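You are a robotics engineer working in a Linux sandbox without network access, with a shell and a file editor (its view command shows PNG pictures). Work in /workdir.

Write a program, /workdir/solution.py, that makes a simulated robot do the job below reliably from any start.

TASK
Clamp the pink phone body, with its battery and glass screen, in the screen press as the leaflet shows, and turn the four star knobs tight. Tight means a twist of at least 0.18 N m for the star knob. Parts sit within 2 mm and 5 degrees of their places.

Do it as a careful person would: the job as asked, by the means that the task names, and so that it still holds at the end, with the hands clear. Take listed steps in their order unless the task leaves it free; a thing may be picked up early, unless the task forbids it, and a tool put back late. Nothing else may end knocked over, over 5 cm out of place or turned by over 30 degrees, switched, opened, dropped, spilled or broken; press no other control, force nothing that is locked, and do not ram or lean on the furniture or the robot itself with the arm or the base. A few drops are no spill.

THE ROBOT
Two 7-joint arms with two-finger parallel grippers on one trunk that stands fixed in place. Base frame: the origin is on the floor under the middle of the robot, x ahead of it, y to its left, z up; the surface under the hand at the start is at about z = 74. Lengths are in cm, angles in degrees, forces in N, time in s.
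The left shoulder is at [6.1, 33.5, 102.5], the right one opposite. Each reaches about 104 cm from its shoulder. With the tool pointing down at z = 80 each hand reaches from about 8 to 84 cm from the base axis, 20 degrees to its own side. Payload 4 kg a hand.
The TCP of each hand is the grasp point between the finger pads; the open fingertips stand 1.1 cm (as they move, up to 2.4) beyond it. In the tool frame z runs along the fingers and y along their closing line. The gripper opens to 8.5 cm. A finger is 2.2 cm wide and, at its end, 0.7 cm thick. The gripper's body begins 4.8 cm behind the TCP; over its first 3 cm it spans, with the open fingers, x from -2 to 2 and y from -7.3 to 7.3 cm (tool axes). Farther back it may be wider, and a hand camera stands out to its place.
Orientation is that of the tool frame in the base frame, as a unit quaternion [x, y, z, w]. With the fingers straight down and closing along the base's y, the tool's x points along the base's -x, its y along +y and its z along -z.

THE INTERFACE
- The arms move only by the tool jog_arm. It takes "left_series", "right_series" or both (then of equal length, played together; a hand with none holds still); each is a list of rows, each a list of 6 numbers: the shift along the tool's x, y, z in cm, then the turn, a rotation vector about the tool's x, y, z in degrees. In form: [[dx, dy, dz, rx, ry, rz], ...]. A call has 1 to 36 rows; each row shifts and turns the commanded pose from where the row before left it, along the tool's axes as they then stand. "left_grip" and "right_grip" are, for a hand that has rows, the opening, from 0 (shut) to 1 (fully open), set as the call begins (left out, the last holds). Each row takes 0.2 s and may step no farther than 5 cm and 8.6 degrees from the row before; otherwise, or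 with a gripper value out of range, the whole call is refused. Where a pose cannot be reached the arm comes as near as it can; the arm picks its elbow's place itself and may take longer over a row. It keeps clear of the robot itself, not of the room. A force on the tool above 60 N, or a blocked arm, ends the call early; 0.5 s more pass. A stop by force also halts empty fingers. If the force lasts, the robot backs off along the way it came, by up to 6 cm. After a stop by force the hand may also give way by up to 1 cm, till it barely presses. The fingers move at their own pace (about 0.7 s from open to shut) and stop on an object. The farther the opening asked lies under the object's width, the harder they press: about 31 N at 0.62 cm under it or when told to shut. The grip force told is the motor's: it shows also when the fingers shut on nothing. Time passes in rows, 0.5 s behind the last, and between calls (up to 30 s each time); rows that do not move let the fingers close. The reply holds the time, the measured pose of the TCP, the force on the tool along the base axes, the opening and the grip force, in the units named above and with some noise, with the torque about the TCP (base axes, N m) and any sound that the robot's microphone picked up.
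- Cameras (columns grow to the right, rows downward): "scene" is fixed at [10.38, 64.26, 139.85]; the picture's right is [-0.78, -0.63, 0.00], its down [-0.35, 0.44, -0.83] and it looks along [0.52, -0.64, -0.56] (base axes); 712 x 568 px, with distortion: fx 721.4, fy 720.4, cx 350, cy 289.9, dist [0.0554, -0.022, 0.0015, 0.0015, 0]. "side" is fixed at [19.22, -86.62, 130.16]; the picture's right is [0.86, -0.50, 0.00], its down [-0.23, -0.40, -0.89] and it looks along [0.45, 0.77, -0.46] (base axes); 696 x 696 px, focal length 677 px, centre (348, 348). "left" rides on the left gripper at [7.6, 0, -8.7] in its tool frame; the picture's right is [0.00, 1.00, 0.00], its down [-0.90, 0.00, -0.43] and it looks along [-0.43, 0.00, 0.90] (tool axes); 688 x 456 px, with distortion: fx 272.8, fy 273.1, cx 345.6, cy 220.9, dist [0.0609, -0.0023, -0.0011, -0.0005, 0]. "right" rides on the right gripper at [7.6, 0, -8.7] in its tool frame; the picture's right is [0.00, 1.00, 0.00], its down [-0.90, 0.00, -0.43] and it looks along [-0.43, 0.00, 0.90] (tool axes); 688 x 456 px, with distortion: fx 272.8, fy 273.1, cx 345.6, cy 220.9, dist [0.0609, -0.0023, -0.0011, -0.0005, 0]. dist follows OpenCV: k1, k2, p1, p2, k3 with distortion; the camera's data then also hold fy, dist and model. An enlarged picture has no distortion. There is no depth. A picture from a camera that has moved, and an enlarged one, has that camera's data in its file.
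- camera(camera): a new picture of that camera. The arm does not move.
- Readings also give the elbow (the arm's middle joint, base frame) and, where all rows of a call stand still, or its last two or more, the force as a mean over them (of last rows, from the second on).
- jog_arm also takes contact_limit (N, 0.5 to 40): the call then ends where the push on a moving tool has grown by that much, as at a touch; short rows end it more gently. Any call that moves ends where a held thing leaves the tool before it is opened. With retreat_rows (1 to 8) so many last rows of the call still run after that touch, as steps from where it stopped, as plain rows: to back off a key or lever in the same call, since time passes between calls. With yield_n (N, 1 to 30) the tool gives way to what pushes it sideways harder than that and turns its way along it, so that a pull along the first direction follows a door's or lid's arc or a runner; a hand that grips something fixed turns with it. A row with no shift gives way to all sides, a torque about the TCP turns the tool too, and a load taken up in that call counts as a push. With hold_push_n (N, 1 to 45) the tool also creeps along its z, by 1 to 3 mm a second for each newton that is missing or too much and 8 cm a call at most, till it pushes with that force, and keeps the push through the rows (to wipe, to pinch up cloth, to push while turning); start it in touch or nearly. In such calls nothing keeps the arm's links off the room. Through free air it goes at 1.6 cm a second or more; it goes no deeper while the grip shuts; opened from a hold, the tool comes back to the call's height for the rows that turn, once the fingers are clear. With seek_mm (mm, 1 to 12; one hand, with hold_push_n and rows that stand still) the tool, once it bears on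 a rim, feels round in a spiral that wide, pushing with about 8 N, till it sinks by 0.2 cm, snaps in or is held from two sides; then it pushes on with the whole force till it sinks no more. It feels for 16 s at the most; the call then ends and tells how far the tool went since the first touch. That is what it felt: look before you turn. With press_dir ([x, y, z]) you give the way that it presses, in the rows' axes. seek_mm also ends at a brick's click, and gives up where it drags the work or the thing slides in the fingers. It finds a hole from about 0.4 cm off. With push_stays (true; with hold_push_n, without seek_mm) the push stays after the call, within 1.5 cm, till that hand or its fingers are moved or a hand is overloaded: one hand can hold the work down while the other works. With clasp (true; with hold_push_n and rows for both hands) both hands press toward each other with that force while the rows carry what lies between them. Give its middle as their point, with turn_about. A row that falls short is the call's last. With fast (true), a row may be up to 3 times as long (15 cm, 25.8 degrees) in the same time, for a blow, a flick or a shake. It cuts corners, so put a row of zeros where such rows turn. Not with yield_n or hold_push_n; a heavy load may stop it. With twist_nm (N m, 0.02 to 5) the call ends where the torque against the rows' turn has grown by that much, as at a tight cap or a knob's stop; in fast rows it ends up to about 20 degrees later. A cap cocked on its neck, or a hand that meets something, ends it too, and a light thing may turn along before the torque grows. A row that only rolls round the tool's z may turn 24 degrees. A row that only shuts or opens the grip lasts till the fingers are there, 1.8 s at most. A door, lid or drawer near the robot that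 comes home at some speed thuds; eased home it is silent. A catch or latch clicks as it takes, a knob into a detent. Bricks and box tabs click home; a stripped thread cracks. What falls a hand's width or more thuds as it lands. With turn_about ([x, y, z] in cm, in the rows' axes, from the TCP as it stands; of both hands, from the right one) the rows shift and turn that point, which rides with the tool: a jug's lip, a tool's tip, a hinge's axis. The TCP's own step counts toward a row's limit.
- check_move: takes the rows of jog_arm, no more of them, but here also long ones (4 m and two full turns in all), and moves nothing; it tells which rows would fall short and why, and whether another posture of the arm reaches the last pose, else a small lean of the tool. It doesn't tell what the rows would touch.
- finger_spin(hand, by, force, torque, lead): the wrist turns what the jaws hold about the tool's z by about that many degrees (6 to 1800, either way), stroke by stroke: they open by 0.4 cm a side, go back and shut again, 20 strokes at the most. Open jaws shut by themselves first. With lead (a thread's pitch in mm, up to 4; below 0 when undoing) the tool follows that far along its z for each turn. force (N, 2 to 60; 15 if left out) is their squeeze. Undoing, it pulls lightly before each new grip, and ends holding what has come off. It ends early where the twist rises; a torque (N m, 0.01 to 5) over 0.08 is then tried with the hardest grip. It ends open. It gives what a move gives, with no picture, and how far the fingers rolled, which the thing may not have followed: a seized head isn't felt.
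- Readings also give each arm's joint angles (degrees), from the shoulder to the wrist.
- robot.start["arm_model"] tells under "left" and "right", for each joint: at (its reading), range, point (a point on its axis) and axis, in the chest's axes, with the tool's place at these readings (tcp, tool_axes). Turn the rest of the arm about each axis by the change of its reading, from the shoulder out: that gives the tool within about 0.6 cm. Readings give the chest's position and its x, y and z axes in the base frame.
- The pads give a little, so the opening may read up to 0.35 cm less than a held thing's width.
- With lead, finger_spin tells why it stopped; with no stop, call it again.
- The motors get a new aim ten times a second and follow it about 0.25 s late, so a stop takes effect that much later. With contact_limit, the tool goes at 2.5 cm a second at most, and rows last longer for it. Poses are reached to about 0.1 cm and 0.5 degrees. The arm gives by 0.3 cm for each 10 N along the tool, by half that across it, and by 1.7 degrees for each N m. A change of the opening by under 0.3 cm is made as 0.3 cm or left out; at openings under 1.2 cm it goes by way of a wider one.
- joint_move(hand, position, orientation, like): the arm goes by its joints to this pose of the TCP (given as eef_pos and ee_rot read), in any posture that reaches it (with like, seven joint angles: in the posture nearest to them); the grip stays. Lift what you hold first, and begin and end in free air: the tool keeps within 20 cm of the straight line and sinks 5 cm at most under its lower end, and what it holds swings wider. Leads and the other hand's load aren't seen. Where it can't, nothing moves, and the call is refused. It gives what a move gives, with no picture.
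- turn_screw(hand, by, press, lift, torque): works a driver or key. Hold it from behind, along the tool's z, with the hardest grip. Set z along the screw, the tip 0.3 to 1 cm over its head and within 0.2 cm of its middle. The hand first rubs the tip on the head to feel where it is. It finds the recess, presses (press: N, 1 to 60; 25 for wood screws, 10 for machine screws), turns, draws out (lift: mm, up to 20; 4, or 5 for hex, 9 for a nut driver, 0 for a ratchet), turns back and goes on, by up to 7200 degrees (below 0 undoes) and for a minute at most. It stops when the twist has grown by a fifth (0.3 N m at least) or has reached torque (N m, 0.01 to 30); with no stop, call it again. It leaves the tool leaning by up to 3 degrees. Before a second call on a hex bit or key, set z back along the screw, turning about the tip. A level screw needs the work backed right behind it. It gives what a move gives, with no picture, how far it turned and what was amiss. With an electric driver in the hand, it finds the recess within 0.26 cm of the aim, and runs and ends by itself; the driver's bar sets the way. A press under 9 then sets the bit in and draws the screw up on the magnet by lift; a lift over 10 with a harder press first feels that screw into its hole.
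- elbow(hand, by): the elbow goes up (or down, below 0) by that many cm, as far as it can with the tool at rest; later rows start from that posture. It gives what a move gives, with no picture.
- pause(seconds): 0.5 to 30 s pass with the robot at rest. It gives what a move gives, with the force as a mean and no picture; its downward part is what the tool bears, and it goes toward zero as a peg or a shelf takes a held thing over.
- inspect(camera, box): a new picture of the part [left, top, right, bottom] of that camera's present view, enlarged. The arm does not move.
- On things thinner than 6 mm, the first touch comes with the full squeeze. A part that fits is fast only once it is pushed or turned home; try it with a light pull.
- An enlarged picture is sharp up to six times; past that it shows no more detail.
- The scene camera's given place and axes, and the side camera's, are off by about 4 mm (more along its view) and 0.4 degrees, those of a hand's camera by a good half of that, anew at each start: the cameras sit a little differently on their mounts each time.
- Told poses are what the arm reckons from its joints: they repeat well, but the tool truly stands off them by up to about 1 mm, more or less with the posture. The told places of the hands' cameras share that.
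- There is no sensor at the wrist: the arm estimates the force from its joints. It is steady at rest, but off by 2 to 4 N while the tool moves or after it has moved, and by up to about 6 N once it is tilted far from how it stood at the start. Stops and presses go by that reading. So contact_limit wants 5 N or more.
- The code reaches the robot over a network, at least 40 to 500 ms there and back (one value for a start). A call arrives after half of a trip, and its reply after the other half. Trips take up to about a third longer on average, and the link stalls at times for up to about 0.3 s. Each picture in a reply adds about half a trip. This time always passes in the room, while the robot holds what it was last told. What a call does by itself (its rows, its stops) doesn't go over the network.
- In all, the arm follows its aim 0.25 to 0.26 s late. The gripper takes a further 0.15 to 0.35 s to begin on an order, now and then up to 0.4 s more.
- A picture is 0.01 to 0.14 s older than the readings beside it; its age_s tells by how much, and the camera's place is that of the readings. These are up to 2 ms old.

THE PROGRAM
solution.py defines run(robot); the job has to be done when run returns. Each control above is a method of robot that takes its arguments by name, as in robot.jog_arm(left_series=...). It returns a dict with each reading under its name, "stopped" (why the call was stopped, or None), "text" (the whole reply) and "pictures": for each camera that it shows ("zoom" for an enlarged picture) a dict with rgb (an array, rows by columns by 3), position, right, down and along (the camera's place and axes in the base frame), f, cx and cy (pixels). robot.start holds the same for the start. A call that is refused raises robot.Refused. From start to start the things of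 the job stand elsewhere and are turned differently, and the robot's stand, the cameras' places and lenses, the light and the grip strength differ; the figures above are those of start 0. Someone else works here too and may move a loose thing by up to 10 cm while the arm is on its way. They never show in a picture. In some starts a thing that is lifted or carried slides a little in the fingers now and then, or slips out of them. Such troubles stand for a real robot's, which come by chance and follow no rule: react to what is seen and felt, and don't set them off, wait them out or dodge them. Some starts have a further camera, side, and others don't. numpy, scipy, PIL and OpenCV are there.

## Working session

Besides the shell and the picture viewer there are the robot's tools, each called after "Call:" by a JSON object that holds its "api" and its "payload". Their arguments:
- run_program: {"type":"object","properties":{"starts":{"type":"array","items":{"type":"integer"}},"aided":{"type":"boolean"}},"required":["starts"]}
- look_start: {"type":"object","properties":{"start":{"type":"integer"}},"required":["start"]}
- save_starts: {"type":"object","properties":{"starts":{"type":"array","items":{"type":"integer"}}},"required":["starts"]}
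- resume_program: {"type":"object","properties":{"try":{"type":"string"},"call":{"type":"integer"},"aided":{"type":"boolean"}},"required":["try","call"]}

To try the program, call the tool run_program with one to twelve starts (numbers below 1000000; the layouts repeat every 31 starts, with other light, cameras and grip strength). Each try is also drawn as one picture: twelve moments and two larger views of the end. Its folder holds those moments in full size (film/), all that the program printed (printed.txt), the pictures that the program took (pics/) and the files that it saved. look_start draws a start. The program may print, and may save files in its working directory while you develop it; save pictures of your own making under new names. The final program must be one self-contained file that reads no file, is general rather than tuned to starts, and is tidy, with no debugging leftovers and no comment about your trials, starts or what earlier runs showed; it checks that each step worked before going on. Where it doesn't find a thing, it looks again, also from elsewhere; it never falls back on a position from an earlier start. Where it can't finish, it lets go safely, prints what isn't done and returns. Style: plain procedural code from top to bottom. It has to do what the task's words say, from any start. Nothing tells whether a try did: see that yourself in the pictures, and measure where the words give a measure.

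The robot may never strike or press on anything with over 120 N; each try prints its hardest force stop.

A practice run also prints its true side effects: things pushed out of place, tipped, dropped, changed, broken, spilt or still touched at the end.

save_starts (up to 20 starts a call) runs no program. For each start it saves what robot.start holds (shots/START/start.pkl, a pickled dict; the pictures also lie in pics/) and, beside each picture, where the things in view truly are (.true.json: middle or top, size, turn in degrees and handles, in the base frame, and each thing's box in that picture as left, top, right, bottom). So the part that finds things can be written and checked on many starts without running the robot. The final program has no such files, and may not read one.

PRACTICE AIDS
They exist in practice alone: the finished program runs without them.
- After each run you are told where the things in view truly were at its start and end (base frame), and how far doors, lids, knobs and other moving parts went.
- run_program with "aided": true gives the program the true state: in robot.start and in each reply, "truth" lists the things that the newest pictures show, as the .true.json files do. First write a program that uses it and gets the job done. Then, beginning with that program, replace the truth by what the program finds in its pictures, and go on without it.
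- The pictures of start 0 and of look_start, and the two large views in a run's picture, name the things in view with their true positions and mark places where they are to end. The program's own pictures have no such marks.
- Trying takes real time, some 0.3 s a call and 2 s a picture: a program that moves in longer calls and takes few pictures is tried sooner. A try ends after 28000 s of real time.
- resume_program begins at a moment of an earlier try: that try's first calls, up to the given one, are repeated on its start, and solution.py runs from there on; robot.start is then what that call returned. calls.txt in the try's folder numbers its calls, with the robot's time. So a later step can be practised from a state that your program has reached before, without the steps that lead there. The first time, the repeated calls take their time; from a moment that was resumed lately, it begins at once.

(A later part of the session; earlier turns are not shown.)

```bash
cd /workdir && cat src/c_parts.py src/d_vision.py
```

```text
# ---------------------------------------------------------------- the parts

PLATE_TOP, MAT_TOP, STUD_TOP = 1.2, 1.35, 5.7
LEAFLET_SLOPE = 62.0
CORNERS = ((1, 1), (-1, 1), (-1, -1), (1, -1))
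STUDS = [(3.6 * sx, 4.8 * sy) for sx, sy in CORNERS]
GUIDE_AT = (5.95, 2.65)
GUIDE_HOLES = ((-0.7, 0.8), (0.8, -0.7))
PINS = [(sx * (GUIDE_AT[0] + x), sy * (GUIDE_AT[1] + y)) for sx, sy in CORNERS for x, y in GUIDE_HOLES]

SHAPES = {
    "press": join(
        solid([(oblong(9.4, 6.1), 0), (oblong(9.5, 6.2), 0.1), (oblong(9.5, 6.2), 1.1),
               (oblong(9.4, 6.1), PLATE_TOP)], ANY),
        solid([(oblong(6.1, 2.8), PLATE_TOP), (oblong(6.1, 2.8), MAT_TOP)], RED),
        *[solid([(circle(0.3, x, y, 12), PLATE_TOP), (circle(0.3, x, y, 12), STUD_TOP - 0.2),
                 (circle(0.2, x, y, 12), STUD_TOP)], ANY) for x, y in STUDS]),
    "guide": join(
        solid([(ell(0.015), 0.015), (ell(0.015), 2.385)], ORANGE, spacing=0.15),
        *[patch(circle(0.26, x, y), 2.4, DARK) for x, y in GUIDE_HOLES]),
    "body": join(
        solid([(oblong(6.1, 2.8, 0.6), 0), (oblong(6.2, 2.9, 0.7), 0.1),
               (oblong(6.2, 2.9, 0.7), 0.7)], PINK),
        patch(oblong(1.5, 2.4, 0, 4.2), 0.7, GREEN), patch(oblong(0.45, 2.2, 0, -5.4), 0.7, GREEN)),
    "battery": join(
        solid([(oblong(3.5, 2.0, 0.1), 0.02), (oblong(3.5, 2.0, 0.1), 0.38)], DARK),
        patch(oblong(3.42, 0.49, 0, 0, 1.44), 0.4, LIGHT),
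        patch(oblong(1.55, 0.43, 0, -1.55, -1.18), 0.4, LIGHT)),
    "glass": join(
        solid([(oblong(6.2, 2.9, 0.7), 0), (oblong(6.2, 2.9, 0.7), 0.25)], ANY),
        *[patch(oblong(0.08, 1.08, 0, x), 0.3, LIGHT) for x in (-5.55, 5.55)]),
    "foam": solid([(oblong(6.15, 2.85, 0.7), 0), (oblong(6.15, 2.85, 0.7), 0.6)], GREEN),
    "plate": solid([(oblong(6.2, 2.9, 0.7), 0.03), (oblong(6.2, 2.9, 0.7), 0.97)], BLUE),
    "bar": join(
        solid([(oblong(6.0, 0.9, 0.2), 0), (oblong(6.0, 0.9, 0.2), 1.0)], ANY, creased=True),
        *[patch(circle(0.38, x), 1.0, DARK) for x in (-4.8, 4.8)]),
    "knob": join(
        solid([(circle(1.3, count=48, lobe=0.1), 0.7), (circle(1.3, count=48, lobe=0.1), 1.8),
               (circle(1.17, count=48, lobe=0.09), 2.0)], DARK),
        solid([(circle(0.7), 0), (circle(0.7), 0.7)], ANY)),
}


PADS = join(*[solid([(oblong(1.1, 0.39, 0, 0, y), -2.6), (oblong(1.1, 0.39, 0, 0, y), 1.15)],
                    DARK, spacing=0.1) for y in (-4.675, 4.675)])
PADS = subset(PADS, (PADS["point"][:, 2] > -2.2)
              & ((abs(PADS["point"][:, 1]) < 4.6) | (PADS["point"][:, 2] > 0.4)))

# size: the box round it; period: the turn after which it looks the same; width: between the jaws;
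# side: the heights between which the jaws can bear; tips: the fingertips' height over its foot;
# entry: the height in the press at which it meets its seat; push: the force that seats it.
KINDS = {
    "guide": dict(name="corner guide", size=(2.6, 2.6, 2.4), period=360, width=2.6,
                  side=(0.0, 2.4), tips=0.9, entry=2.1, push=12),
    "body": dict(name="phone body", size=(12.4, 5.8, 0.7), period=360, width=5.8,
                 side=(0.1, 0.7), tips=0.05, entry=3.6, push=8),
    "battery": dict(name="battery", size=(7.0, 4.0, 0.4), period=360, width=4.0,
                    side=(0.0, 0.4), tips=0.12, entry=2.05, push=6),
    "glass": dict(name="glass screen", size=(12.4, 5.8, 0.3), period=180, width=5.8,
                  side=(0.0, 0.3), tips=-0.02, entry=3.6, push=6),
    "foam": dict(name="foam pad", size=(12.3, 5.7, 0.6), period=180, width=5.7,
                 side=(0.0, 0.6), tips=0.1, entry=3.6, push=6),
    "plate": dict(name="pressure plate", size=(12.4, 5.8, 1.0), period=180, width=5.8,
                  side=(0.0, 1.0), tips=0.22, entry=3.6, push=8),
    "bar": dict(name="cross bar", size=(12.0, 1.8, 1.0), period=180, width=1.8,
                side=(0.0, 1.0), tips=0.22, entry=STUD_TOP, push=8),
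    "knob": dict(name="star knob", size=(2.8, 2.8, 2.0), period=60, width=2.5,
                 side=(0.7, 1.8), tips=0.55, entry=STUD_TOP, push=6),
}

SEATS = {
    "guide": [shift(sx * GUIDE_AT[0], sy * GUIDE_AT[1], PLATE_TOP) @ turn(z=90 * k)
              for k, (sx, sy) in enumerate(CORNERS)],
    "body": [shift(z=MAT_TOP)],
    "battery": [shift(-1.2, 0, MAT_TOP + 0.25)],
    "glass": [shift(z=MAT_TOP + 0.7)],
    "foam": [shift(z=MAT_TOP + 1.0)],
    "plate": [shift(z=MAT_TOP + 1.6)],
    "bar": [shift(x, 0, MAT_TOP + 2.6) @ turn(z=90) for x in (-3.6, 3.6)],
    "knob": [shift(*STUDS[k], MAT_TOP + 3.6) for k in (1, 3, 0, 2)],
}


# ---------------------------------------------------------------- pictures

def make_shot(picture, correction=None):
    """A picture with its camera's pose and its colour gradients."""
    told = np.eye(4)
    axes = np.array([picture["right"], picture["down"], picture["along"]], float).T
    told[:3, :3] = Rotation.from_matrix(axes).as_matrix()
    told[:3, 3] = picture["position"]
    rgb = cv2.GaussianBlur(np.asarray(picture["rgb"], np.float32), (0, 0), 1.0)
    rgb *= 130.0 / max(float(np.percentile(rgb[::4, ::4].max(2), 70)), 40.0)
    dist = picture.get("dist")
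    return {"told": told, "pose": told if correction is None else told @ correction, "rgb": rgb,
            "gx": cv2.Sobel(rgb, cv2.CV_32F, 1, 0) / 8, "gy": cv2.Sobel(rgb, cv2.CV_32F, 0, 1) / 8,
            "f": np.array([picture["f"], picture.get("fy") or picture["f"]], float),
            "centre": np.array([picture["cx"], picture["cy"]], float) - 0.5,
            "dist": None if dist is None else np.array(dist, float),
            "size": np.array(rgb.shape[1::-1]), "cover": np.zeros((0, 3, 3))}


def project(shot, points):
    """Pixels and depths of points; what lies behind the camera falls outside the picture."""
    local = apply(inv(shot["pose"]), points)
    depth = local[..., 2]
    xy = local[..., :2] / np.maximum(depth, 0.05)[..., None]
    if shot["dist"] is not None:
        k1, k2, p1, p2, k3 = shot["dist"]
        x, y = np.clip(xy[..., 0], -2, 2), np.clip(xy[..., 1], -2, 2)
        r = np.minimum(x * x + y * y, 3.0)
        xy = xy * (1 + k1 * r + k2 * r * r + k3 * r ** 3)[..., None] + np.stack(
            [2 * p1 * x * y + p2 * (r + 2 * x * x), p1 * (r + 2 * y * y) + 2 * p2 * x * y], -1)
    return xy * shot["f"] + shot["centre"], depth


def sample(image, pixels):
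    pixels = np.asarray(pixels, np.float32)
    return cv2.remap(image, pixels[..., 0], pixels[..., 1], cv2.INTER_LINEAR)


def in_view(shot, points, margin=4):
    pixels, depth = project(shot, points)
    return (depth > 1) & (pixels > margin).all(-1) & (pixels < shot["size"] - 1 - margin).all(-1)


def hidden(eye, points, triangles):
    """Which points lie behind any of the triangles, seen from the eye."""
    a, b, c = (triangles[:, k] - eye for k in range(3))
    normal = np.cross(b - a, c - a)
    offset = (normal * a).sum(1)
    front = offset < -1e-9
    a, b, c, normal, offset = a[front], b[front], c[front], normal[front], offset[front]
    rays = points - eye
    rays = rays - 0.15 * unit(rays)
    behind = rays @ normal.T < offset
    for p, q in ((a, b), (b, c), (c, a)):
        behind &= rays @ np.cross(p, q).T <= 0
    return behind.any(1)


def visible(shot, shape, pose, cover=None):
    """The edge points of a shape that the shot should show."""
    eye = apply(inv(pose), shot["pose"][:3, 3])
    toward = unit(eye - shape["point"])
    s1, s2 = (toward * shape["face1"]).sum(1), (toward * shape["face2"]).sum(1)
    keep = (s1 * s2 < 0) | (shape["marked"] & (s1 > 0.1) & (s2 > 0.1))
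    seen = subset(shape, keep & in_view(shot, apply(pose, shape["point"])))
    others = shot["cover"] if cover is None else np.concatenate([shot["cover"], cover])
    triangles = np.concatenate([shape["triangle"], apply(inv(pose), others)])
    return subset(seen, ~hidden(eye, seen["point"] + 0.05 * seen["outward"], triangles))


def outline_in(shot, seen, pose):
    """Pixels, outward normals and pixels per cm of the edge points."""
    pixels, depth = project(shot, apply(pose, seen["point"]))
    along = unit(project(shot, apply(pose, seen["point"] + 0.01 * seen["tangent"]))[0] - pixels)
    out = project(shot, apply(pose, seen["point"] + 0.01 * seen["outward"]))[0] - pixels
    normals = np.c_[along[:, 1], -along[:, 0]]
    normals *= np.where((normals * out).sum(1) < 0, -1.0, 1.0)[:, None]
    return pixels, normals, shot["f"][0] / np.maximum(depth, 1.0)


def edge_strength(shot, pixels, normals, hues):
    """How much each of the pixels (points by trials) looks like that point's edge."""
    gx, gy = sample(shot["gx"], pixels), sample(shot["gy"], pixels)
    nx, ny = (normals[:, k, None, None].astype(np.float32) for k in (0, 1))
    across = -(gx * nx + gy * ny)
    size = norm(across)
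    match = (across * hues[:, None].astype(np.float32)).sum(2)
    size = np.where(hues.any(1)[:, None], np.clip(2.5 * match, 0.12 * size, size), size)
    return np.maximum(size - norm(gx * ny - gy * nx), 0)


def find_edges(shot, seen, pose, reach):
    """For each edge point, the likeliest edge within reach of it in the picture."""
    pixels, normals, scale = outline_in(shot, seen, pose)
    span = max(reach * float(np.median(scale)), 2.0)
    steps = np.arange(-np.ceil(span) - 1, np.ceil(span) + 1.1)
    strength = edge_strength(shot, pixels[:, None] + steps[:, None] * normals[:, None], normals,
                             seen["hue"])
    before, middle, after = strength[:, :-2], strength[:, 1:-1], strength[:, 2:]
    peaks = (middle >= before) & (middle > after) & (middle > 1.5)
    best = (peaks * np.sqrt(middle) * np.exp(-(steps[1:-1] / span) ** 2)).argmax(1)
    at = np.arange(len(best)), best
    bend = np.minimum(before[at] - 2 * middle[at] + after[at], -1e-6)
    offset = steps[best + 1] + np.clip(0.5 * (before[at] - after[at]) / bend, -0.5, 0.5)
    return {"shot": shot, "point": seen["point"], "normal": normals, "scale": scale,
            "found": pixels + offset[:, None] * normals, "length": seen["length"],
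            "trust": peaks[at] * np.minimum(middle[at] / 3.0, 1.0)}


def misfit(match, pose):
    """Distances in cm, across the line of sight, from the edge points to their edges."""
    pixels = project(match["shot"], apply(pose, match["point"]))[0]
    return ((pixels - match["found"]) * match["normal"]).sum(1) / match["scale"]


def agreement(match, pose, reach):
    reach = np.maximum(reach, 1.5 / match["scale"])
    return match["trust"] * np.maximum(1 - (misfit(match, pose) / reach) ** 2, 0) ** 2


def refine(shots, shape, pose, freedom, reach=0.25, cover=None, anchor=None):
    """Fit a shape's edges to the shots. freedom: how far each of the six ways may stray.

    Gives the pose, the share of the visible edges that were found, and their length.
    """
    anchor = pose if anchor is None else anchor
    stiffness = np.diag(1 / np.maximum(np.array(freedom, float), 1e-4) ** 2)
    matches = []
    for stage, span in enumerate(np.geomspace(reach, 0.06, 5)):
        if stage in (0, 2):
            views = [(shot, visible(shot, shape, pose, cover)) for shot in shots]
        matches = [find_edges(shot, seen, pose, span) for shot, seen in views if len(seen["point"]) > 3]
        if not matches:
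            return {"pose": pose, "share": 0.0, "length": 0.0, "matches": []}
        for _ in range(3):
            weight = np.concatenate([agreement(m, pose, 1.2 * span) * m["length"] for m in matches])
            errors = np.array([np.concatenate([misfit(m, pose @ nudge(step)) for m in matches])
                               for step in np.vstack([np.zeros(6), 0.01 * np.eye(6)])])
            slopes = (errors[1:] - errors[0]) / 0.01
            weighted = slopes * weight / 0.02 ** 2
            pose = pose @ nudge(np.linalg.solve(weighted @ slopes.T + stiffness,
                                                stiffness @ gap(pose, anchor) - weighted @ errors[0]))
    length = sum(m["length"].sum() for m in matches)
    found = sum((agreement(m, pose, 0.09) * m["length"]).sum() for m in matches)
    return {"pose": pose, "share": found / length, "length": length, "matches": matches}


def slide(shot, shape, pose, offsets, cover=None):
    """The best of the given shifts (base axes) of a pose, and how well it matches."""
    seen = visible(shot, shape, pose, cover)
    if len(seen["point"]) < 8:
        return 0.0, pose
    run_length = np.cumsum(seen["length"])
    seen = subset(seen, np.searchsorted(run_length, np.linspace(0, run_length[-1], 72)[1:-1]))
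    normals = outline_in(shot, seen, pose)[1]
    pixels = project(shot, apply(pose, seen["point"])[:, None] + offsets)[0]
    strength = edge_strength(shot, pixels, normals, seen["hue"])
    scores = (strength / (strength + 4.0)).mean(0)
    return float(scores.max()), shift(*offsets[scores.argmax()]) @ pose


def coarser(shot, point, step):
    """The shot with its edges widened to suit a search in steps of that size."""
    blur = 0.6 * step * shot["f"][0] / norm(point - shot["pose"][:3, 3])
    if blur < 1:
        return shot
    gain = float(np.hypot(blur, 1.4) / 1.4)
    return dict(shot, **{k: cv2.GaussianBlur(shot[k], (0, 0), blur) * gain for k in ("gx", "gy")})


def grid(reach, step):
    line = np.arange(-round(reach / step), round(reach / step) + 1) * step
    return np.array([[x, y, 0.0] for x in line for y in line])


def search(shot, shape, pose, reach, turns, freedom, cover=None, step=0.15):
    """Fit a shape that stands within reach of the pose, turned by about one of the turns."""
    rough, offsets = coarser(shot, pose[:3, 3], step), grid(reach, step)
    trials = sorted((slide(rough, shape, pose @ turn(z=a), offsets, cover) for a in turns),
                    key=lambda trial: -trial[0])
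    fits = [refine([shot], shape, start, freedom, 0.25, cover) for _, start in trials[:2]]
    return max(fits, key=lambda fit: fit["share"])
```

```bash
cd /workdir && cat src/e_arm.py src/f_look.py src/h_handle.py
```

```text
# ---------------------------------------------------------------- the arms

HANDS = ("left", "right")
DOWN = turn(y=180)
FULL_WIDTH = 8.5
UPPER_ARM, FOREARM, WRIST_TO_TCP, STRETCH = 42.1, 31.4, 30.95, 72.7


def call(job, control, **arguments):
    reply = getattr(job["robot"], control)(**arguments)
    if "left_eef_pos" in reply:
        job["now"] = reply
    return reply


def tool(job, hand):
    pose = shift(*job["now"][hand + "_eef_pos"])
    pose[:3, :3] = Rotation.from_quat(job["now"][hand + "_ee_rot"]).as_matrix()
    return pose


def opening(job, hand):
    return float(job["now"][hand + "_gripper_width"])


def force(job, hand):
    return np.array(job["now"][hand + "_contact_force"], float)


def tip(width):
    """How far the fingertips stand beyond the TCP; the fingers swing on links."""
    return np.sqrt(5.75 ** 2 - (width / 2 - 0.55) ** 2) - 3.27


def hand_blocks(width):
    """The gripper, its cameras and the wrist as boxes in the tool frame."""
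    w, t = width / 2, tip(width)
    finger = [(1.1, w, w + 0.8, t - 3.8, t), (0.8, w + 0.8, w + 1.6, t - 4.0, t - 1.0),
              (1.4, w + 0.1, w + 2.2, t - 6.5, t - 3.7), (1.4, w + 1.0, w + 3.2, t - 7.5, t - 4.6),
              (2.0, 0.6 * w, w + 2.0, -7.8, t - 6.0)]
    return [(-x, x, s * y0, s * y1, z0, z1) for x, y0, y1, z0, z1 in finger for s in (1, -1)] + [
        (-1.5, 1.5, -7.3, 7.3, -8.0, -4.8), (-3.8, 3.8, -6.5, 6.5, -12.0, -6.5),
        (-4.4, 4.4, -4.4, 4.4, -34.0, -12.0), (-6.8, -3.0, -2.5, 2.5, -11.5, -6.8),
        (3.0, 8.5, -4.6, 4.6, -17.0, -13.0), (4.0, 10.2, -2.0, 2.0, -12.0, -7.2)]


def box_points(x0, x1, y0, y1, z0, z1, spacing):
    """Points all over the faces of a box."""
    lines = [np.linspace(a, b, int(np.ceil(abs(b - a) / spacing)) + 1)
             for a, b in ((x0, x1), (y0, y1), (z0, z1))]
    points = np.stack(np.meshgrid(*lines, indexing="ij"), -1)
    face = np.ones(points.shape[:3], bool)
    face[1:-1, 1:-1, 1:-1] = False
    return points[face]


@lru_cache(maxsize=None)
def hand_points(width):
    """Points on the hand, and the room that each should keep round it."""
    points = np.concatenate([box_points(*b, 0.6 if k < 4 else 1.2 if k < 10 else 2.5)
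                             for k, b in enumerate(hand_blocks(width))])
    return points, np.interp(points[:, 2], (-12, -5, -1.5), (1.5, 0.7, 0.1))


def hand_cover(width, pose):
    return apply(pose, np.concatenate([block(*b)["triangle"] for b in hand_blocks(width)[:12]]))


def wrist_of(pose):
    return pose[:3, 3] - WRIST_TO_TCP * pose[:3, 2]


def posture(job, hand, pose):
    """With the elbow up: the arm's stretch, the wrist's bend, its twist and the tool's roll."""
    line = wrist_of(pose) - job["shoulder"][hand]
    stretch = float(norm(line))
    ahead = line / stretch
    upward = unit(np.array([0.0, 0.0, 1.0]) - ahead[2] * ahead)
    cos = np.clip((stretch ** 2 + FOREARM ** 2 - UPPER_ARM ** 2) / (2 * stretch * FOREARM), -1, 1)
    sin = np.sqrt(1 - cos ** 2)
    forearm, under = cos * ahead - sin * upward, -sin * ahead - cos * upward
    local = pose[:3, :3].T @ forearm
    twist = bearing((pose[:3, 2] @ under, pose[:3, 2] @ np.cross(forearm, under)))
    return stretch, float(np.degrees(np.arccos(np.clip(local[2], -1, 1)))), twist, -bearing(local)


def reachable(job, hand, pose, spare=0.0):
    stretch, bend, twist, roll = posture(job, hand, pose)
    return 28 < stretch <= STRETCH + 0.01 - spare and 25 < bend < 110 and abs(twist) < 75 and abs(roll) < 155


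def drawn_in(job, hand, pose):
    """The pose, shifted toward the shoulder on the level as far as the arm's length demands."""
    line = wrist_of(pose) - job["shoulder"][hand]
    over = norm(line[:2]) - np.sqrt(STRETCH ** 2 - line[2] ** 2)
    return shift(*(-max(over, 0.0) * unit(line[:2]))) @ pose


def obstacle(pose, x0, x1, y0, y1, z0, z1):
    return (inv(pose @ shift((x0 + x1) / 2, (y0 + y1) / 2, (z0 + z1) / 2)),
            np.array([x1 - x0, y1 - y0, z1 - z0]) / 2)


def part_box(kind):
    x, y, z = KINDS[kind]["size"]
    return -x / 2, x / 2, -y / 2, y / 2, 0.0, z


def furniture(job, hand):
    """Boxes round the press, the leaflet, the wall and the work places to either side."""
    press, leaflet = job["press"][hand], job["leaflet"]
    boxes = [obstacle(press, *b) for b in (
        (-9.5, 9.5, -6.2, 6.2, -1, PLATE_TOP), (-150, 150, 39, 80, -50, 150),
        (41.5, 90, -11, -0.5, -1, 1.8), (43.8, 90, -9.5, -1.5, -1, 7), (42.5, 90, 1.5, 13, -1, 1.6),
        (52, 90, 0, 15, -1, 7), (52, 120, 18, 40, -1, 30), (-120, -43, 0, 40, -1, 13))]
    boxes += [obstacle(press, x - 0.3, x + 0.3, y - 0.3, y + 0.3, 0, STUD_TOP) for x, y in STUDS]
    reach = 21.3
    if leaflet is None:
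        leaflet, reach = press @ shift(y=17.5), 32.0
    return boxes + [obstacle(leaflet @ turn(x=LEAFLET_SLOPE), -reach, reach, -1, 31, -1.5, 0),
                    obstacle(leaflet @ turn(x=LEAFLET_SLOPE), 4 - reach, reach - 4, -1, 26, -14, 0),
                    obstacle(leaflet, -reach, reach, 0, 20, -1, 0.5)]


def obstacles(job, hand, but=None):
    boxes = furniture(job, hand)
    for kind, seat in job["placed"]:
        if seat is not but:
            arms = [(-1.3, 1.3, 0.3, 1.3, 0, 2.4), (0.3, 1.3, -1.3, 1.3, 0, 2.4)]
            boxes += [obstacle(job["press"][hand] @ seat, *b)
                      for b in (arms if kind == "guide" else [part_box(kind)])]
    return boxes + [obstacle(p["pose"], *part_box(p["kind"])) for p in job["loose"] if p is not but]


def distances(points, boxes):
    """From each point to the nearest box; below zero inside one."""
    nearest = np.full(len(points), 99.0)
    for into, half in boxes:
        out = abs(apply(into, points)) - half
        nearest = np.minimum(nearest, norm(np.maximum(out, 0)) + np.minimum(out.max(1), 0))
    return nearest


def room(job, hand, pose, width, boxes):
    """How much more room than it needs the hand has at this pose."""
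    points, need = hand_points(round(width, 1))
    points = apply(pose, points)
    if (points[:, 2] - need).min() < job["press"][hand][2, 3] - 0.15:
        return -1.0
    return float((distances(points, boxes) - need).min())


def between(a, b, step=4.0, swing=8.0):
    """Poses along the straight way from a to b."""
    change = gap(a, b)
    count = int(max(1, np.ceil(norm(change[:3]) / step), np.ceil(norm(change[3:]) / swing)))
    return [a @ nudge(change * (k + 1) / count) for k in range(count)]


def jog(job, hand, poses, width=None, **options):
    """Lead the hand through the poses. Gives the reason if it was stopped.

    Rows count from the commanded pose, which is not told: job["aim"] follows it.
    """
    if width is not None:
        options[hand + "_grip"] = float(np.clip(width / FULL_WIDTH, 0, 1))
    for first in range(0, len(poses), 36):
        way = [job["aim"][hand]] + poses[first:first + 36]
        options[hand + "_series"] = [gap(a, b).round(4).tolist() for a, b in zip(way, way[1:])]
        stopped = call(job, "jog_arm", **options)["stopped"]
        off, gone = gap(way[-1], tool(job, hand)), gap(way[0], way[-1])
        lost = stopped or norm(off[:3]) > 0.8 or norm(off[3:]) > 3
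        belief = 1.0 if lost else min(0.7, 0.04 * norm(gone[:3]))
        job["aim"][hand] = way[-1] @ nudge(belief * off)
        if lost:
            return stopped or "fell short"
    return None


def move(job, hand, pose, width=None, step=4.0, **options):
    return jog(job, hand, between(job["aim"][hand], pose, step), width, **options)


def grip(job, hand, width):
    jog(job, hand, [job["aim"][hand]] * 3, width)


def settle(job, hand, pose, tolerance=0.04):
    """Go to the pose and correct until the readings agree with it."""
    move(job, hand, pose)
    for _ in range(4):
        off = gap(tool(job, hand), pose)
        if norm(off[:3]) < tolerance and norm(off[3:]) < 0.3:
            break
        move(job, hand, job["aim"][hand] @ nudge(0.7 * off))
        job["aim"][hand] = pose


def lean_and_yaw(pose):
    """A tool's orientation as a turn about the vertical, followed by a lean (a rotation vector)."""
    axis = np.cross([0.0, 0.0, -1.0], pose[:3, 2])
    lean = unit(axis) * (180 - tilt_of(pose))
    return lean, yaw_of(inv(turn(*lean)) @ pose @ DOWN)


def route(job, hand, goal, height):
    """Poses that go up to the height, across, and down to the goal, rolling the way the wrist can."""
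    start = job["aim"][hand]
    a, b = (drawn_in(job, hand, shift(z=max(height - p[2, 3], 0)) @ p) for p in (start, goal))
    (lean_a, yaw_a), (lean_b, yaw_b) = lean_and_yaw(a), lean_and_yaw(b)
    roll = -bearing(start[:3, :3].T @ (wrist_of(start) - np.array(job["now"][hand + "_elbow"])))
    roll += wrap(posture(job, hand, a)[3] - roll)
    swing = wrap(bearing(wrist_of(b) - job["shoulder"][hand]) - bearing(wrist_of(a) - job["shoulder"][hand]))
    expected = swing + roll - posture(job, hand, b)[3]
    yaw_by = expected + wrap(yaw_b - yaw_a - expected)
    count = int(max(1, np.ceil(norm(b[:3, 3] - a[:3, 3]) / 3.5),
                    np.ceil((abs(yaw_by) + norm(lean_b - lean_a)) / 8.2)))
    across = [drawn_in(job, hand, shift(*(a[:3, 3] + t * (b[:3, 3] - a[:3, 3])))
                       @ turn(*(lean_a + t * (lean_b - lean_a))) @ turn(z=yaw_a + t * yaw_by) @ DOWN)
              for t in np.arange(1, count + 1) / count]
    return between(start, a, 3.0) + across + between(b, goal, 3.0)


def way_is_clear(job, hand, poses, width, load):
    boxes = obstacles(job, hand)
    if any(room(job, hand, pose, width, boxes) < 0.5 for pose in poses):
        return False
    return load is None or all(distances(apply(pose, load), boxes).min() > 0.8 for pose in poses)


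def travel(job, hand, goal, width=None, load=None):
    """Take the hand to a pose in free air, by the lowest clear way. load: points on what it holds."""
    start = job["aim"][hand]
    widest = max(opening(job, hand), width or 0.0)
    for rise in (0, 2, 4, 7, 11, 16, 22):
        poses = route(job, hand, goal, min(start[2, 3], goal[2, 3]) + rise)
        middle = [p for p in poses if min(norm(gap(p, q) * (1, 1, 0, 0.1, 0.1, 0.1))
                                          for q in (start, goal)) > 0.5]
        if not job["press"] or way_is_clear(job, hand, middle, widest, load):
            break
    if jog(job, hand, poses, width):
        above = drawn_in(job, hand, shift(z=7) @ goal)
        move(job, hand, drawn_in(job, hand, shift(z=7) @ job["aim"][hand]))
        change_posture(job, hand, above)
        move(job, hand, goal)


def change_posture(job, hand, pose):
    """Go to the pose by the joints, ending with the elbow up."""
    stretch, bend, twist, roll = posture(job, hand, pose)
    line = wrist_of(pose) - job["shoulder"][hand]
    elbow = np.arccos(np.clip((stretch ** 2 - UPPER_ARM ** 2 - FOREARM ** 2) / (2 * UPPER_ARM * FOREARM), -1, 1))
    raised = bearing((norm(line[:2]), line[2])) + bearing((UPPER_ARM + FOREARM * np.cos(elbow), FOREARM * np.sin(elbow)))
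    side = -1 if hand == "left" else 1
    like = [side * bearing(line), 90 - raised, 0.0, np.degrees(elbow), -side * twist, bend, -side * roll]
    call(job, "joint_move", hand=hand, position=pose[:3, 3].tolist(), like=[float(a) for a in like],
         orientation=Rotation.from_matrix(pose[:3, :3]).as_quat().tolist())
    job["aim"][hand] = tool(job, hand)


def park(job, hand):
    side = 1 if hand == "left" else -1
    roll = np.clip(posture(job, hand, job["aim"][hand])[3], -110, 110)
    place = job["shoulder"][hand] + (36, 12 * side, -4)
    if norm(job["aim"][hand][:3, 3] - place) > 2:
        travel(job, hand, shift(*place) @ turn(z=180 + 18 * side - roll) @ DOWN)


def take_turn(job, hand):
    """Only one hand works over the bench at a time."""
    park(job, HANDS[1 - HANDS.index(hand)])


# ---------------------------------------------------------------- looking with the hands

def look(job, hand, points=None):
    """A picture from the hand, enlarged round the points if any are given."""
    if points is None:
        picture = call(job, "camera", camera=hand)["pictures"][hand]
    else:
        lens = dict(job["lens"][hand], pose=tool(job, hand) @ job["mount"][hand])
        pixels = np.clip(project(lens, points)[0], 0, lens["size"])
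        low, high = pixels.min(0), pixels.max(0)
        half = lens["size"] / 2 * np.clip(((high - low) / lens["size"]).max(), 0.17, 0.9)
        middle = np.clip((low + high) / 2, half, lens["size"] - half)
        box = [int(v) for v in np.r_[middle - half, middle + half]]
        picture = call(job, "inspect", camera=hand, box=box)["pictures"]["zoom"]
    shot = make_shot(picture, job["correction"][hand])
    shot["tool"] = shot["told"] @ inv(job["mount"][hand])
    shot["cover"] = hand_cover(opening(job, hand), shot["tool"])
    return shot


def around(kind, pose, margin):
    x0, x1, y0, y1, z0, z1 = (-9.5, 9.5, -6.2, 6.2, 0, 2) if kind == "press" else part_box(kind)
    return apply(pose, box_points(x0 - margin, x1 + margin, y0 - margin, y1 + margin, z0, z1, 99))


def view_pose(job, hand, point, distance, rolls=None):
    """A tool pose from which the hand's camera looks at the point as steeply as it can."""
    boxes = obstacles(job, hand) if job["press"] else None
    outward = bearing(point - job["shoulder"][hand])
    roll_now = posture(job, hand, job["aim"][hand])[3]
    choices = []
    for lean in range(0, 70, 8):
        for roll in rolls or range(-140, 141, 35):
            pose = turn(z=outward) @ turn(y=-lean) @ turn(z=180 - roll) @ DOWN
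            camera = pose @ job["mount"][hand]
            pose = shift(*(point - apply(camera, (0, -0.1 * distance, distance)))) @ pose
            choices.append((180 - tilt_of(camera) + 0.3 * lean + 0.08 * abs(roll - roll_now), pose))
    for _, pose in sorted(choices, key=lambda choice: choice[0]):
        if reachable(job, hand, pose) and (boxes is None or room(job, hand, pose, FULL_WIDTH, boxes) > 1):
            return pose
    return None


def calibrate(job, hand):
    """Find how the hand's camera sits on its mount, from the press and the hand's own fingertips."""
    take_turn(job, hand)
    press = job["press"][hand]
    way = 1 if posture(job, hand, job["aim"][hand])[3] > 0 else -1
    stations = []
    for roll, distance in ((120, 30), (30, 20), (-80, 23)):
        pose = view_pose(job, hand, apply(press, (0, 0, MAT_TOP)), distance, [way * roll, way * (roll - 30)])
        if pose is None:
            continue
        travel(job, hand, pose, FULL_WIDTH)
        call(job, "pause", seconds=0.5)
        at = tool(job, hand)
        stations.append((at, look(job, hand, around("press", press, 1.0)),
                         look(job, hand, apply(at, PADS["point"] * (1, 1.1, 1)))))
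    mount = job["mount"][hand]
    mount = mount @ nudge(np.mean([gap(at @ mount, shot["told"]) for at, shot, _ in stations], 0))
    job["mount"][hand] = mount
    correction = np.zeros(6)
    for rough in (True, False):
        sights = []
        for _, scene, fingers in stations:
            if rough:
                fit = search(scene, SHAPES["press"], press, 1.2, (-1.5, 0, 1.5), (1,) * 6)
            else:
                fit = refine([scene], SHAPES["press"], press, (0.1,) * 6, 0.15)
            if fit["share"] > 0.5:
                sights.append((fit, None))
            at = fingers["told"] @ inv(mount)
            fit = refine([fingers], PADS, at, (0.3, 0.3, 0.4, 0.2, 0.2, 0.2), 0.5 if rough else 0.25)
            if fit["share"] > 0.45 and not rough:
                sights.append((fit, at))
        if sum(at is None for _, at in sights) < 2:
            raise GiveUp("the press could not be measured")
        weights = [np.sqrt(agreement(fit["matches"][0], fit["pose"], 0.07) * fit["matches"][0]["length"]) / 0.02
                   for fit, _ in sights]

        def errors(x):
            out = [x[:6] / (0.2, 0.2, 0.3, 0.2, 0.2, 0.2), x[9:11] / 0.2]
            for (fit, at), weight, play in zip(sights, weights, x[12:].reshape(-1, 6)):
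                match = fit["matches"][0]
                match["shot"]["pose"] = match["shot"]["told"] @ nudge(x[:6])
                pose = level(press, press[2, 3]) @ nudge(x[6:12]) if at is None else at
                out += [misfit(match, pose @ nudge(play)) * weight, play / (0.03, 0.03, 0.03, 0.05, 0.05, 0.05)]
            return np.concatenate(out)

        x = least_squares(errors, np.r_[correction, np.zeros(6 + 6 * len(sights))], loss="soft_l1", max_nfev=25).x
        correction, press = x[:6], level(press, press[2, 3]) @ nudge(x[6:12])
        for _, scene, fingers in stations:
            scene["pose"], fingers["pose"] = (shot["told"] @ nudge(correction) for shot in (scene, fingers))
    job["correction"][hand], job["press"][hand] = nudge(correction), press
    note("calibrated", hand, correction, gap(turn(z=-90), press), [round(f["share"], 2) for f, _ in sights])


def assembly(job):
    return join(SHAPES["press"], *[moved(SHAPES[kind], seat) for kind, seat in job["placed"]])


# ---------------------------------------------------------------- choosing a grip

def grip_pose(kind, yaw, lean, along=0.0):
    """The tool's pose in the part's frame: jaws level, leaning about their closing line."""
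    spec = KINDS[kind]
    leaning = DOWN @ turn(y=lean)
    pad = apply(leaning, box_points(-1.1, 1.1, 0, 0, tip(spec["width"]) - 3.7, tip(spec["width"]), 0.1))
    tips = spec["tips"] if kind not in ("guide", "knob") else np.interp(abs(lean), (10, 45), (spec["tips"], 0.3))
    rise = tips - pad[:, 2].min()
    bearing_part = pad[(pad[:, 2] + rise >= spec["side"][0]) & (pad[:, 2] + rise <= spec["side"][1])]
    return turn(z=yaw) @ shift(along - bearing_part[:, 0].mean(), 0, rise) @ leaning


def begin(robot):
    job = {"robot": robot, "now": robot.start, "press": {}, "leaflet": None, "placed": [], "loose": [],
           "aim": {}, "shoulder": {}, "lens": {}, "mount": {}, "correction": {}}
    chest = shift(*robot.start["chest position"])
    chest[:3, :3] = np.array(robot.start["chest axes"], float).T
    for hand in HANDS:
        shot = make_shot(call(job, "camera", camera=hand)["pictures"][hand])
        job["aim"][hand] = tool(job, hand)
        job["shoulder"][hand] = apply(chest, [6.0, 33.0 if hand == "left" else -33.0, 0])
        job["lens"][hand] = {key: shot[key] for key in ("f", "centre", "dist", "size")}
        job["mount"][hand] = inv(tool(job, hand)) @ shot["told"]
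        job["correction"][hand] = np.eye(4)
    return job
```

```bash
cd /workdir && cat dev/x1.py dev/debug.py dev/build.py dev/core.py dev/mont.py
```

```text
def xpick(job,hand,part,seat):
    kind=part['kind'];spec=KINDS[kind];best=None
    goal=job['press'][hand]@seat
    for yaw in {'guide':(0,90,180,270),'knob':range(0,360,60)}.get(kind,(0,180)):
      for lean in (0,10,-10,20,-20):
        G=grip_pose(kind,yaw,lean,{0:.3,90:.3,180:-.3,270:-.3}[yaw] if kind=='guide' else 0)
        for a in range(0,360,spec['period']):
            g=goal@turn(z=a)
            if reachable(job,hand,part['pose']@G) and reachable(job,hand,shift(z=5)@g@G):
                c=abs(lean)*10+abs(posture(job,hand,g@G)[3])*.3+abs(posture(job,hand,part['pose']@G)[3])*.3
                if (best is None or c<best[0]) and room(job,hand,part['pose']@G,spec['width']+1.4,obstacles(job,hand,part))>0: best=(c,G,seat@turn(z=a),yaw,lean)
    _,G,seat,yaw,lean=best;note('PICK',kind,hand,yaw,lean)
    take_turn(job,hand)
    travel(job,hand,drawn_in(job,hand,shift(z=6)@part['pose']@G),8.5)
    sh=look(job,hand,around(kind,part['pose'],1))
    f=search(sh,SHAPES[kind],part['pose'],.6,(0,),(.5,.5,.15,.2,.2,5));show('pick '+kind,sh,f)
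    note('seen',gap(part['pose'],f['pose']),f['share'])
    P=level(f['pose'],f['pose'][2,3])
    move(job,hand,shift(z=spec['size'][2]+.5)@P@G,spec['width']+1.4)
    settle(job,hand,P@G,.06);t0=tool(job,hand)
    grip(job,hand,spec['width']-.7)
    note('gripped',opening(job,hand),job['now'][hand+'_finger_force'],force(job,hand),gap(P@G,t0),gap(P@G,tool(job,hand)))
    held=inv(tool(job,hand))@P
    move(job,hand,drawn_in(job,hand,shift(z=3)@P@G),step=1.5)
    job['loose']=[p for p in job['loose'] if p is not part]
    held=xheld(job,hand,kind,held)
    return held,seat
def xheld(job,hand,kind,held):
    sh=look(job,hand,around(kind,tool(job,hand)@held,.5))
    f=refine([sh],SHAPES[kind],sh['tool']@held,(.2,.2,.1,1.5,1.5,2),.25);show('held '+kind,sh,f)
    new=inv(sh['tool'])@f['pose'];note('held',gap(held,new),f['share'],f['length'],opening(job,hand));return new
def xpress(job,hand,kind,held):
    sh=look(job,hand,around('press',job['press'][hand],0))
    cov=None if held is None else apply(sh['tool']@held,SHAPES[kind]['triangle'])
    f=refine([sh],assembly(job),job['press'][hand],(.1,.1,.1,.1,.1,.2),.2,cov);show('press',sh,f)
    note('press',gap(job['press'][hand],f['pose']),f['share'],f['length']);return f['pose']
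def xhover(job,hand,kind,held,seat):
    spec=KINDS[kind];G=inv(held);press=job['press'][hand]
    travel(job,hand,drawn_in(job,hand,press@shift(z=6.8-seat[2,3])@seat@G),load=apply(held,box_points(*part_box(kind),1)))
    if kind not in('bar','knob'): move(job,hand,press@shift(z=spec['entry']+.7-seat[2,3])@seat@G,step=1.5)
    held=xheld(job,hand,kind,held);G=inv(held);press=xpress(job,hand,kind,held)
    settle(job,hand,press@shift(z=spec['entry']+.25-seat[2,3])@seat@G)
    note('hover',gap(press@seat,tool(job,hand)@held),force(job,hand))
    return held,press
def xplace(job,hand,kind,held,seat):
    spec=KINDS[kind]
    held,press=xhover(job,hand,kind,held,seat);G=inv(held)
    st=move(job,hand,press@shift(z=-.5)@seat@G,step=.15,contact_limit=6)
    note('down',st,gap(press@seat,tool(job,hand)@held),force(job,hand))
    jog(job,hand,[job['aim'][hand]]*2);note('still',gap(press@seat,tool(job,hand)@held),force(job,hand))
    if kind=='guide':
      for i in range(2):
        st=move(job,hand,shift(z=-.3)@job['aim'][hand],step=.1)
        note('more',st,gap(press@seat,tool(job,hand)@held),force(job,hand))
      move(job,hand,shift(z=.6)@job['aim'][hand]);note('back',gap(press@seat,tool(job,hand)@held),force(job,hand))
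    grip(job,hand,spec['width']+.8);note('opened',gap(press@seat,tool(job,hand)@held),force(job,hand))
    move(job,hand,drawn_in(job,hand,shift(z=7)@job['aim'][hand]),step=2);grip(job,hand,8.5)
    job['placed'].append((kind,seat))
    press=xpress(job,hand,kind,None);job['placed'].pop()
    sh=look(job,hand,around(kind,press@seat,.7))
    f=refine([sh],SHAPES[kind],press@seat,(.2,.2,.2,2,2,3),.25,apply(press,assembly(job)['triangle']));show('placed '+kind,sh,f)
    note('PLACED',kind,gap(press@seat,f['pose']),f['share']);job['placed'].append((kind,seat))
def from_truth(job,truth):
    for t in truth:
        for kind,spec in KINDS.items():
            if spec['name'] in t['name']:
                job['loose'].append({'kind':kind,'pose':shift(*t['centre'][:2],t['foot_top_z'][0]+.1)@turn(z=t['yaw']+(90 if kind=='bar' else 0))})
def nearest(job,kind,p): return min((q for q in job['loose'] if q['kind']==kind),key=lambda q:norm(q['pose'][:2,3]-p))
def run(robot):
    job=begin(robot)
    job['press']={h:shift(60.5,0,74)@turn(z=-90) for h in HANDS};job['leaflet']=job['press']['left']@shift(y=19.2)
    from_truth(job,robot.start['truth'])
    for h in HANDS: calibrate(job,h)
    for kind,hand,p,k in (('guide','right',(49,-25),3),('guide','right',(72,-11),0),('guide','left',(75,3),1),('guide','right',(85,-26),2),('body','left',(0,0),0),('battery','left',(0,0),0),('glass','left',(0,0),0),('foam','left',(0,0),0),('plate','right',(0,0),0),('bar','right',(69,-26),1)):
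        try: held,seat=xpick(job,hand,nearest(job,kind,p),SEATS[kind][k])
        except TypeError: note('no plan',kind);continue
        xplace(job,hand,kind,held,seat)
    _pk.dump({k:v for k,v in job.items() if k not in('robot','now')},open('job.pkl','wb'))

# ======== development only
import pickle as _pk, time as _tm, os as _os
np.set_printoptions(precision=3,suppress=True,linewidth=220)
_D={'n':0,'k':0,'log':[],'t':_tm.time(),'clock':0}
def note(*a):
    print('[%d %.0fs]'%(_D['n'],_D['clock']),*[round(float(x),3) if isinstance(x,(float,np.floating)) else x for x in a],flush=True)
def show(tag,shot,*fits):
    img=np.clip(shot['rgb'][:,:,::-1]*1.2,0,255).astype(np.uint8).copy()
    for fit in fits:
        for m in fit['matches']:
            if m['shot']['rgb'] is not shot['rgb']: continue
            px=project(m['shot'],apply(fit['pose'],m['point']))[0];a=agreement(m,fit['pose'],.09)
            for p,w in zip(px,a): cv2.circle(img,(int(p[0]*16),int(p[1]*16)),16,(0,255,0) if w>.5 else (255,0,255),-1,cv2.LINE_AA,4)
    cv2.putText(img,'%d %s %s'%(_D['n'],tag,' '.join('%.2f'%f['share'] for f in fits)),(5,20),0,.7,(0,255,255),2)
    _D['k']+=1
    cv2.imwrite('dbg_%04d_%s.jpg'%(_D['n'],tag.replace(' ','_')),img)
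_call=call
def call(job,control,**arguments):
    r=_call(job,control,**arguments);_D['n']+=1;_D['clock']=r.get('clock',_D['clock'])
    extra=[l for l in r['text'].split('\n') if not l.startswith(('left_','right_','chest','clock','left joints','right joints'))] if control not in('inspect','camera') else []
    if extra: note('   <%s>'%control,' | '.join(extra)[:300])
    return r
import glob,sys,re
src=''.join(open(f).read() for f in sorted(glob.glob('/workdir/src/[a-z]_*.py')))
if len(sys.argv)>1 and sys.argv[1]=='final':
    src=''.join(l for l in src.splitlines(True) if not re.match(r'\s*(note|show)\(',l))
    src=src.rstrip()+'\n'
else:
    src+=open('/workdir/dev/debug.py').read()+''.join(open(f).read() for f in sys.argv[1:])
compile(src,'s','exec')
open('/workdir/solution.py','w').write(src)
import glob,pickle,sys,time,json,os
sys.path.insert(0,'/workdir/dev')
from mont import mont
for _f in sorted(glob.glob('/workdir/src/[a-y]_*.py')): exec(compile(open(_f).read(),_f,'exec'))
np.set_printoptions(precision=3,suppress=True,linewidth=200)
def draw(fit,k=0,img=None,shot=None):
    if not fit['matches']: return np.clip(shot['rgb'][:,:,::-1]*1.2,0,255).astype(np.uint8).copy() if img is None else img
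    m=fit['matches'][k]
    if img is None: img=np.clip(m['shot']['rgb'][:,:,::-1]*1.2,0,255).astype(np.uint8).copy()
    px=project(m['shot'],apply(fit['pose'],m['point']))[0];a=agreement(m,fit['pose'],.09)
    for p,w in zip(px,a): cv2.circle(img,(int(p[0]*16),int(p[1]*16)),16,(0,255,0) if w>.5 else (0,0,255),-1,cv2.LINE_AA,4)
    return img
def tool_of(r,h):
    T=np.eye(4);T[:3,:3]=Rotation.from_quat(r[h+'_ee_rot']).as_matrix();T[:3,3]=r[h+'_eef_pos'];return T
import sys,cv2,numpy as np
def mont(files,out,cols,scale=1.0):
    ims=[cv2.imread(f) if isinstance(f,str) else f for f in files]
    ims=[cv2.resize(i,None,fx=scale,fy=scale,interpolation=cv2.INTER_AREA if scale<1 else cv2.INTER_CUBIC) for i in ims]
    h=max(i.shape[0] for i in ims);w=max(i.shape[1] for i in ims)
    rows=(len(ims)+cols-1)//cols
    o=np.zeros((rows*h,cols*w,3),np.uint8)
    for k,i in enumerate(ims):
        o[k//cols*h:k//cols*h+i.shape[0],k%cols*w:k%cols*w+i.shape[1]]=i
    cv2.imwrite(out,o)
if __name__=='__main__':
    mont(sys.argv[4:],sys.argv[1],int(sys.argv[2]),float(sys.argv[3]))
```

```bash
cd /workdir && ls runs/007_start0 runs/007_start0/film && ls runs/004_start0 runs/004_start0/pics | head -80; ls view
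```

```text
runs/007_start0:
calls.txt
dbg_0030_pick_guide.jpg
dbg_0039_held_guide.jpg
dbg_0042_held_guide.jpg
dbg_0043_press.jpg
dbg_0053_press.jpg
dbg_0054_placed_guide.jpg
dbg_0056_pick_guide.jpg
dbg_0065_held_guide.jpg
dbg_0068_held_guide.jpg
dbg_0069_press.jpg
dbg_0083_press.jpg
dbg_0084_placed_guide.jpg
dbg_0087_pick_body.jpg
dbg_0092_held_body.jpg
dbg_0095_held_body.jpg
dbg_0096_press.jpg
dbg_0106_press.jpg
dbg_0107_placed_body.jpg
dbg_0109_pick_battery.jpg
dbg_0118_held_battery.jpg
dbg_0121_held_battery.jpg
dbg_0122_press.jpg
dbg_0132_press.jpg
dbg_0133_placed_battery.jpg
dbg_0135_pick_glass.jpg
dbg_0140_held_glass.jpg
dbg_0143_held_glass.jpg
dbg_0144_press.jpg
dbg_0155_press.jpg
dbg_0156_placed_glass.jpg
dbg_0158_pick_foam.jpg
dbg_0167_held_foam.jpg
dbg_0170_held_foam.jpg
dbg_0171_press.jpg
dbg_0182_press.jpg
dbg_0183_placed_foam.jpg
dbg_0186_pick_plate.jpg
dbg_0195_held_plate.jpg
dbg_0198_held_plate.jpg
dbg_0199_press.jpg
dbg_0210_press.jpg
dbg_0211_placed_plate.jpg
dbg_0213_pick_bar.jpg
dbg_0219_held_bar.jpg
dbg_0221_held_bar.jpg
dbg_0222_press.jpg
dbg_0233_press.jpg
dbg_0234_placed_bar.jpg
film
film.png
job.pkl
pics
printed.txt
solution.py

runs/007_start0/film:
00_0s.png
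01_19s.png
02_41s.png
03_63s.png
04_85s.png
05_107s.png
06_134s.png
07_163s.png
08_192s.png
09_229s.png
10_284s.png
11_327s.png
runs/004_start0:
calls.txt
film
film.png
pics
printed.txt
solution.py
views.pkl

runs/004_start0/pics:
000_left.json
000_left.png
000_right.json
000_right.png
000_scene.json
000_scene.png
000_side.json
000_side.png
002_left.json
002_left.png
003_zoom.json
003_zoom.png
004_zoom.json
004_zoom.png
005_zoom.json
005_zoom.png
006_zoom.json
006_zoom.png
007_zoom.json
007_zoom.png
008_zoom.json
008_zoom.png
009_zoom.json
009_zoom.png
011_zoom.json
011_zoom.png
012_zoom.json
012_zoom.png
015_left.json
015_left.png
016_zoom.json
016_zoom.png
021_left.json
021_left.png
022_zoom.json
022_zoom.png
025_left.json
025_left.png
027_zoom.json
027_zoom.png
030_left.json
030_left.png
031_zoom.json
031_zoom.png
035_left.json
035_left.png
036_zoom.json
036_zoom.png
040_left.json
040_left.png
041_zoom.json
041_zoom.png
044_left.json
044_left.png
045_zoom.json
045_zoom.png
049_left.json
049_left.png
050_zoom.json
050_zoom.png
054_left.json
054_left.png
055_zoom.json
055_zoom.png
058_left.json
058_left.png
059_zoom.json
059_zoom.png
064_right.json
064_right.png
a.png
b.png
c.png
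```

View /workdir/start0/pics/000_scene.png

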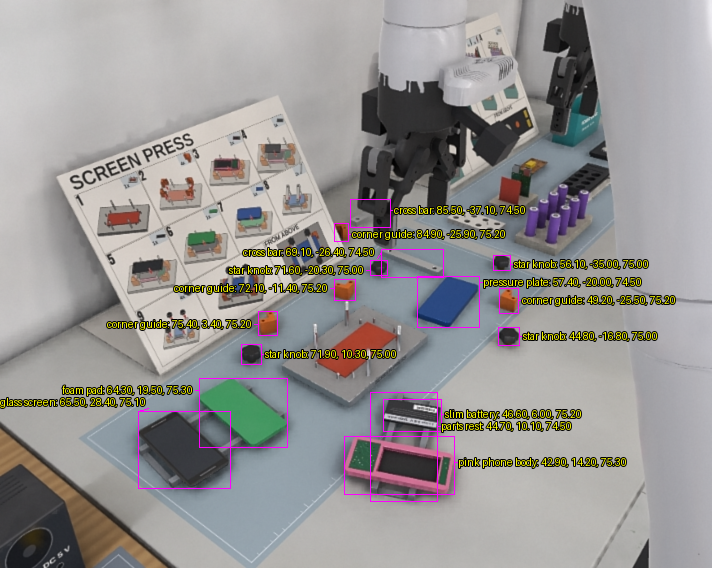

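```bash
cd /workdir/runs/007_start0 && python ../../dev/mont.py ../../view/a.png 3 0.8 dbg_0030_pick_guide.jpg dbg_0042_held_guide.jpg dbg_0043_press.jpg dbg_0054_placed_guide.jpg dbg_0084_placed_guide.jpg dbg_0083_press.jpg dbg_0095_held_body.jpg dbg_0107_placed_body.jpg dbg_0109_pick_battery.jpg && python ../../dev/mont.py ../../view/b.png 3 0.8 dbg_0121_held_battery.jpg dbg_0133_placed_battery.jpg dbg_0143_held_glass.jpg dbg_0156_placed_glass.jpg dbg_0170_held_foam.jpg dbg_0183_placed_foam.jpg dbg_0211_placed_plate.jpg dbg_0222_press.jpg dbg_0234_placed_bar.jpg
```

```text
(no output)
```

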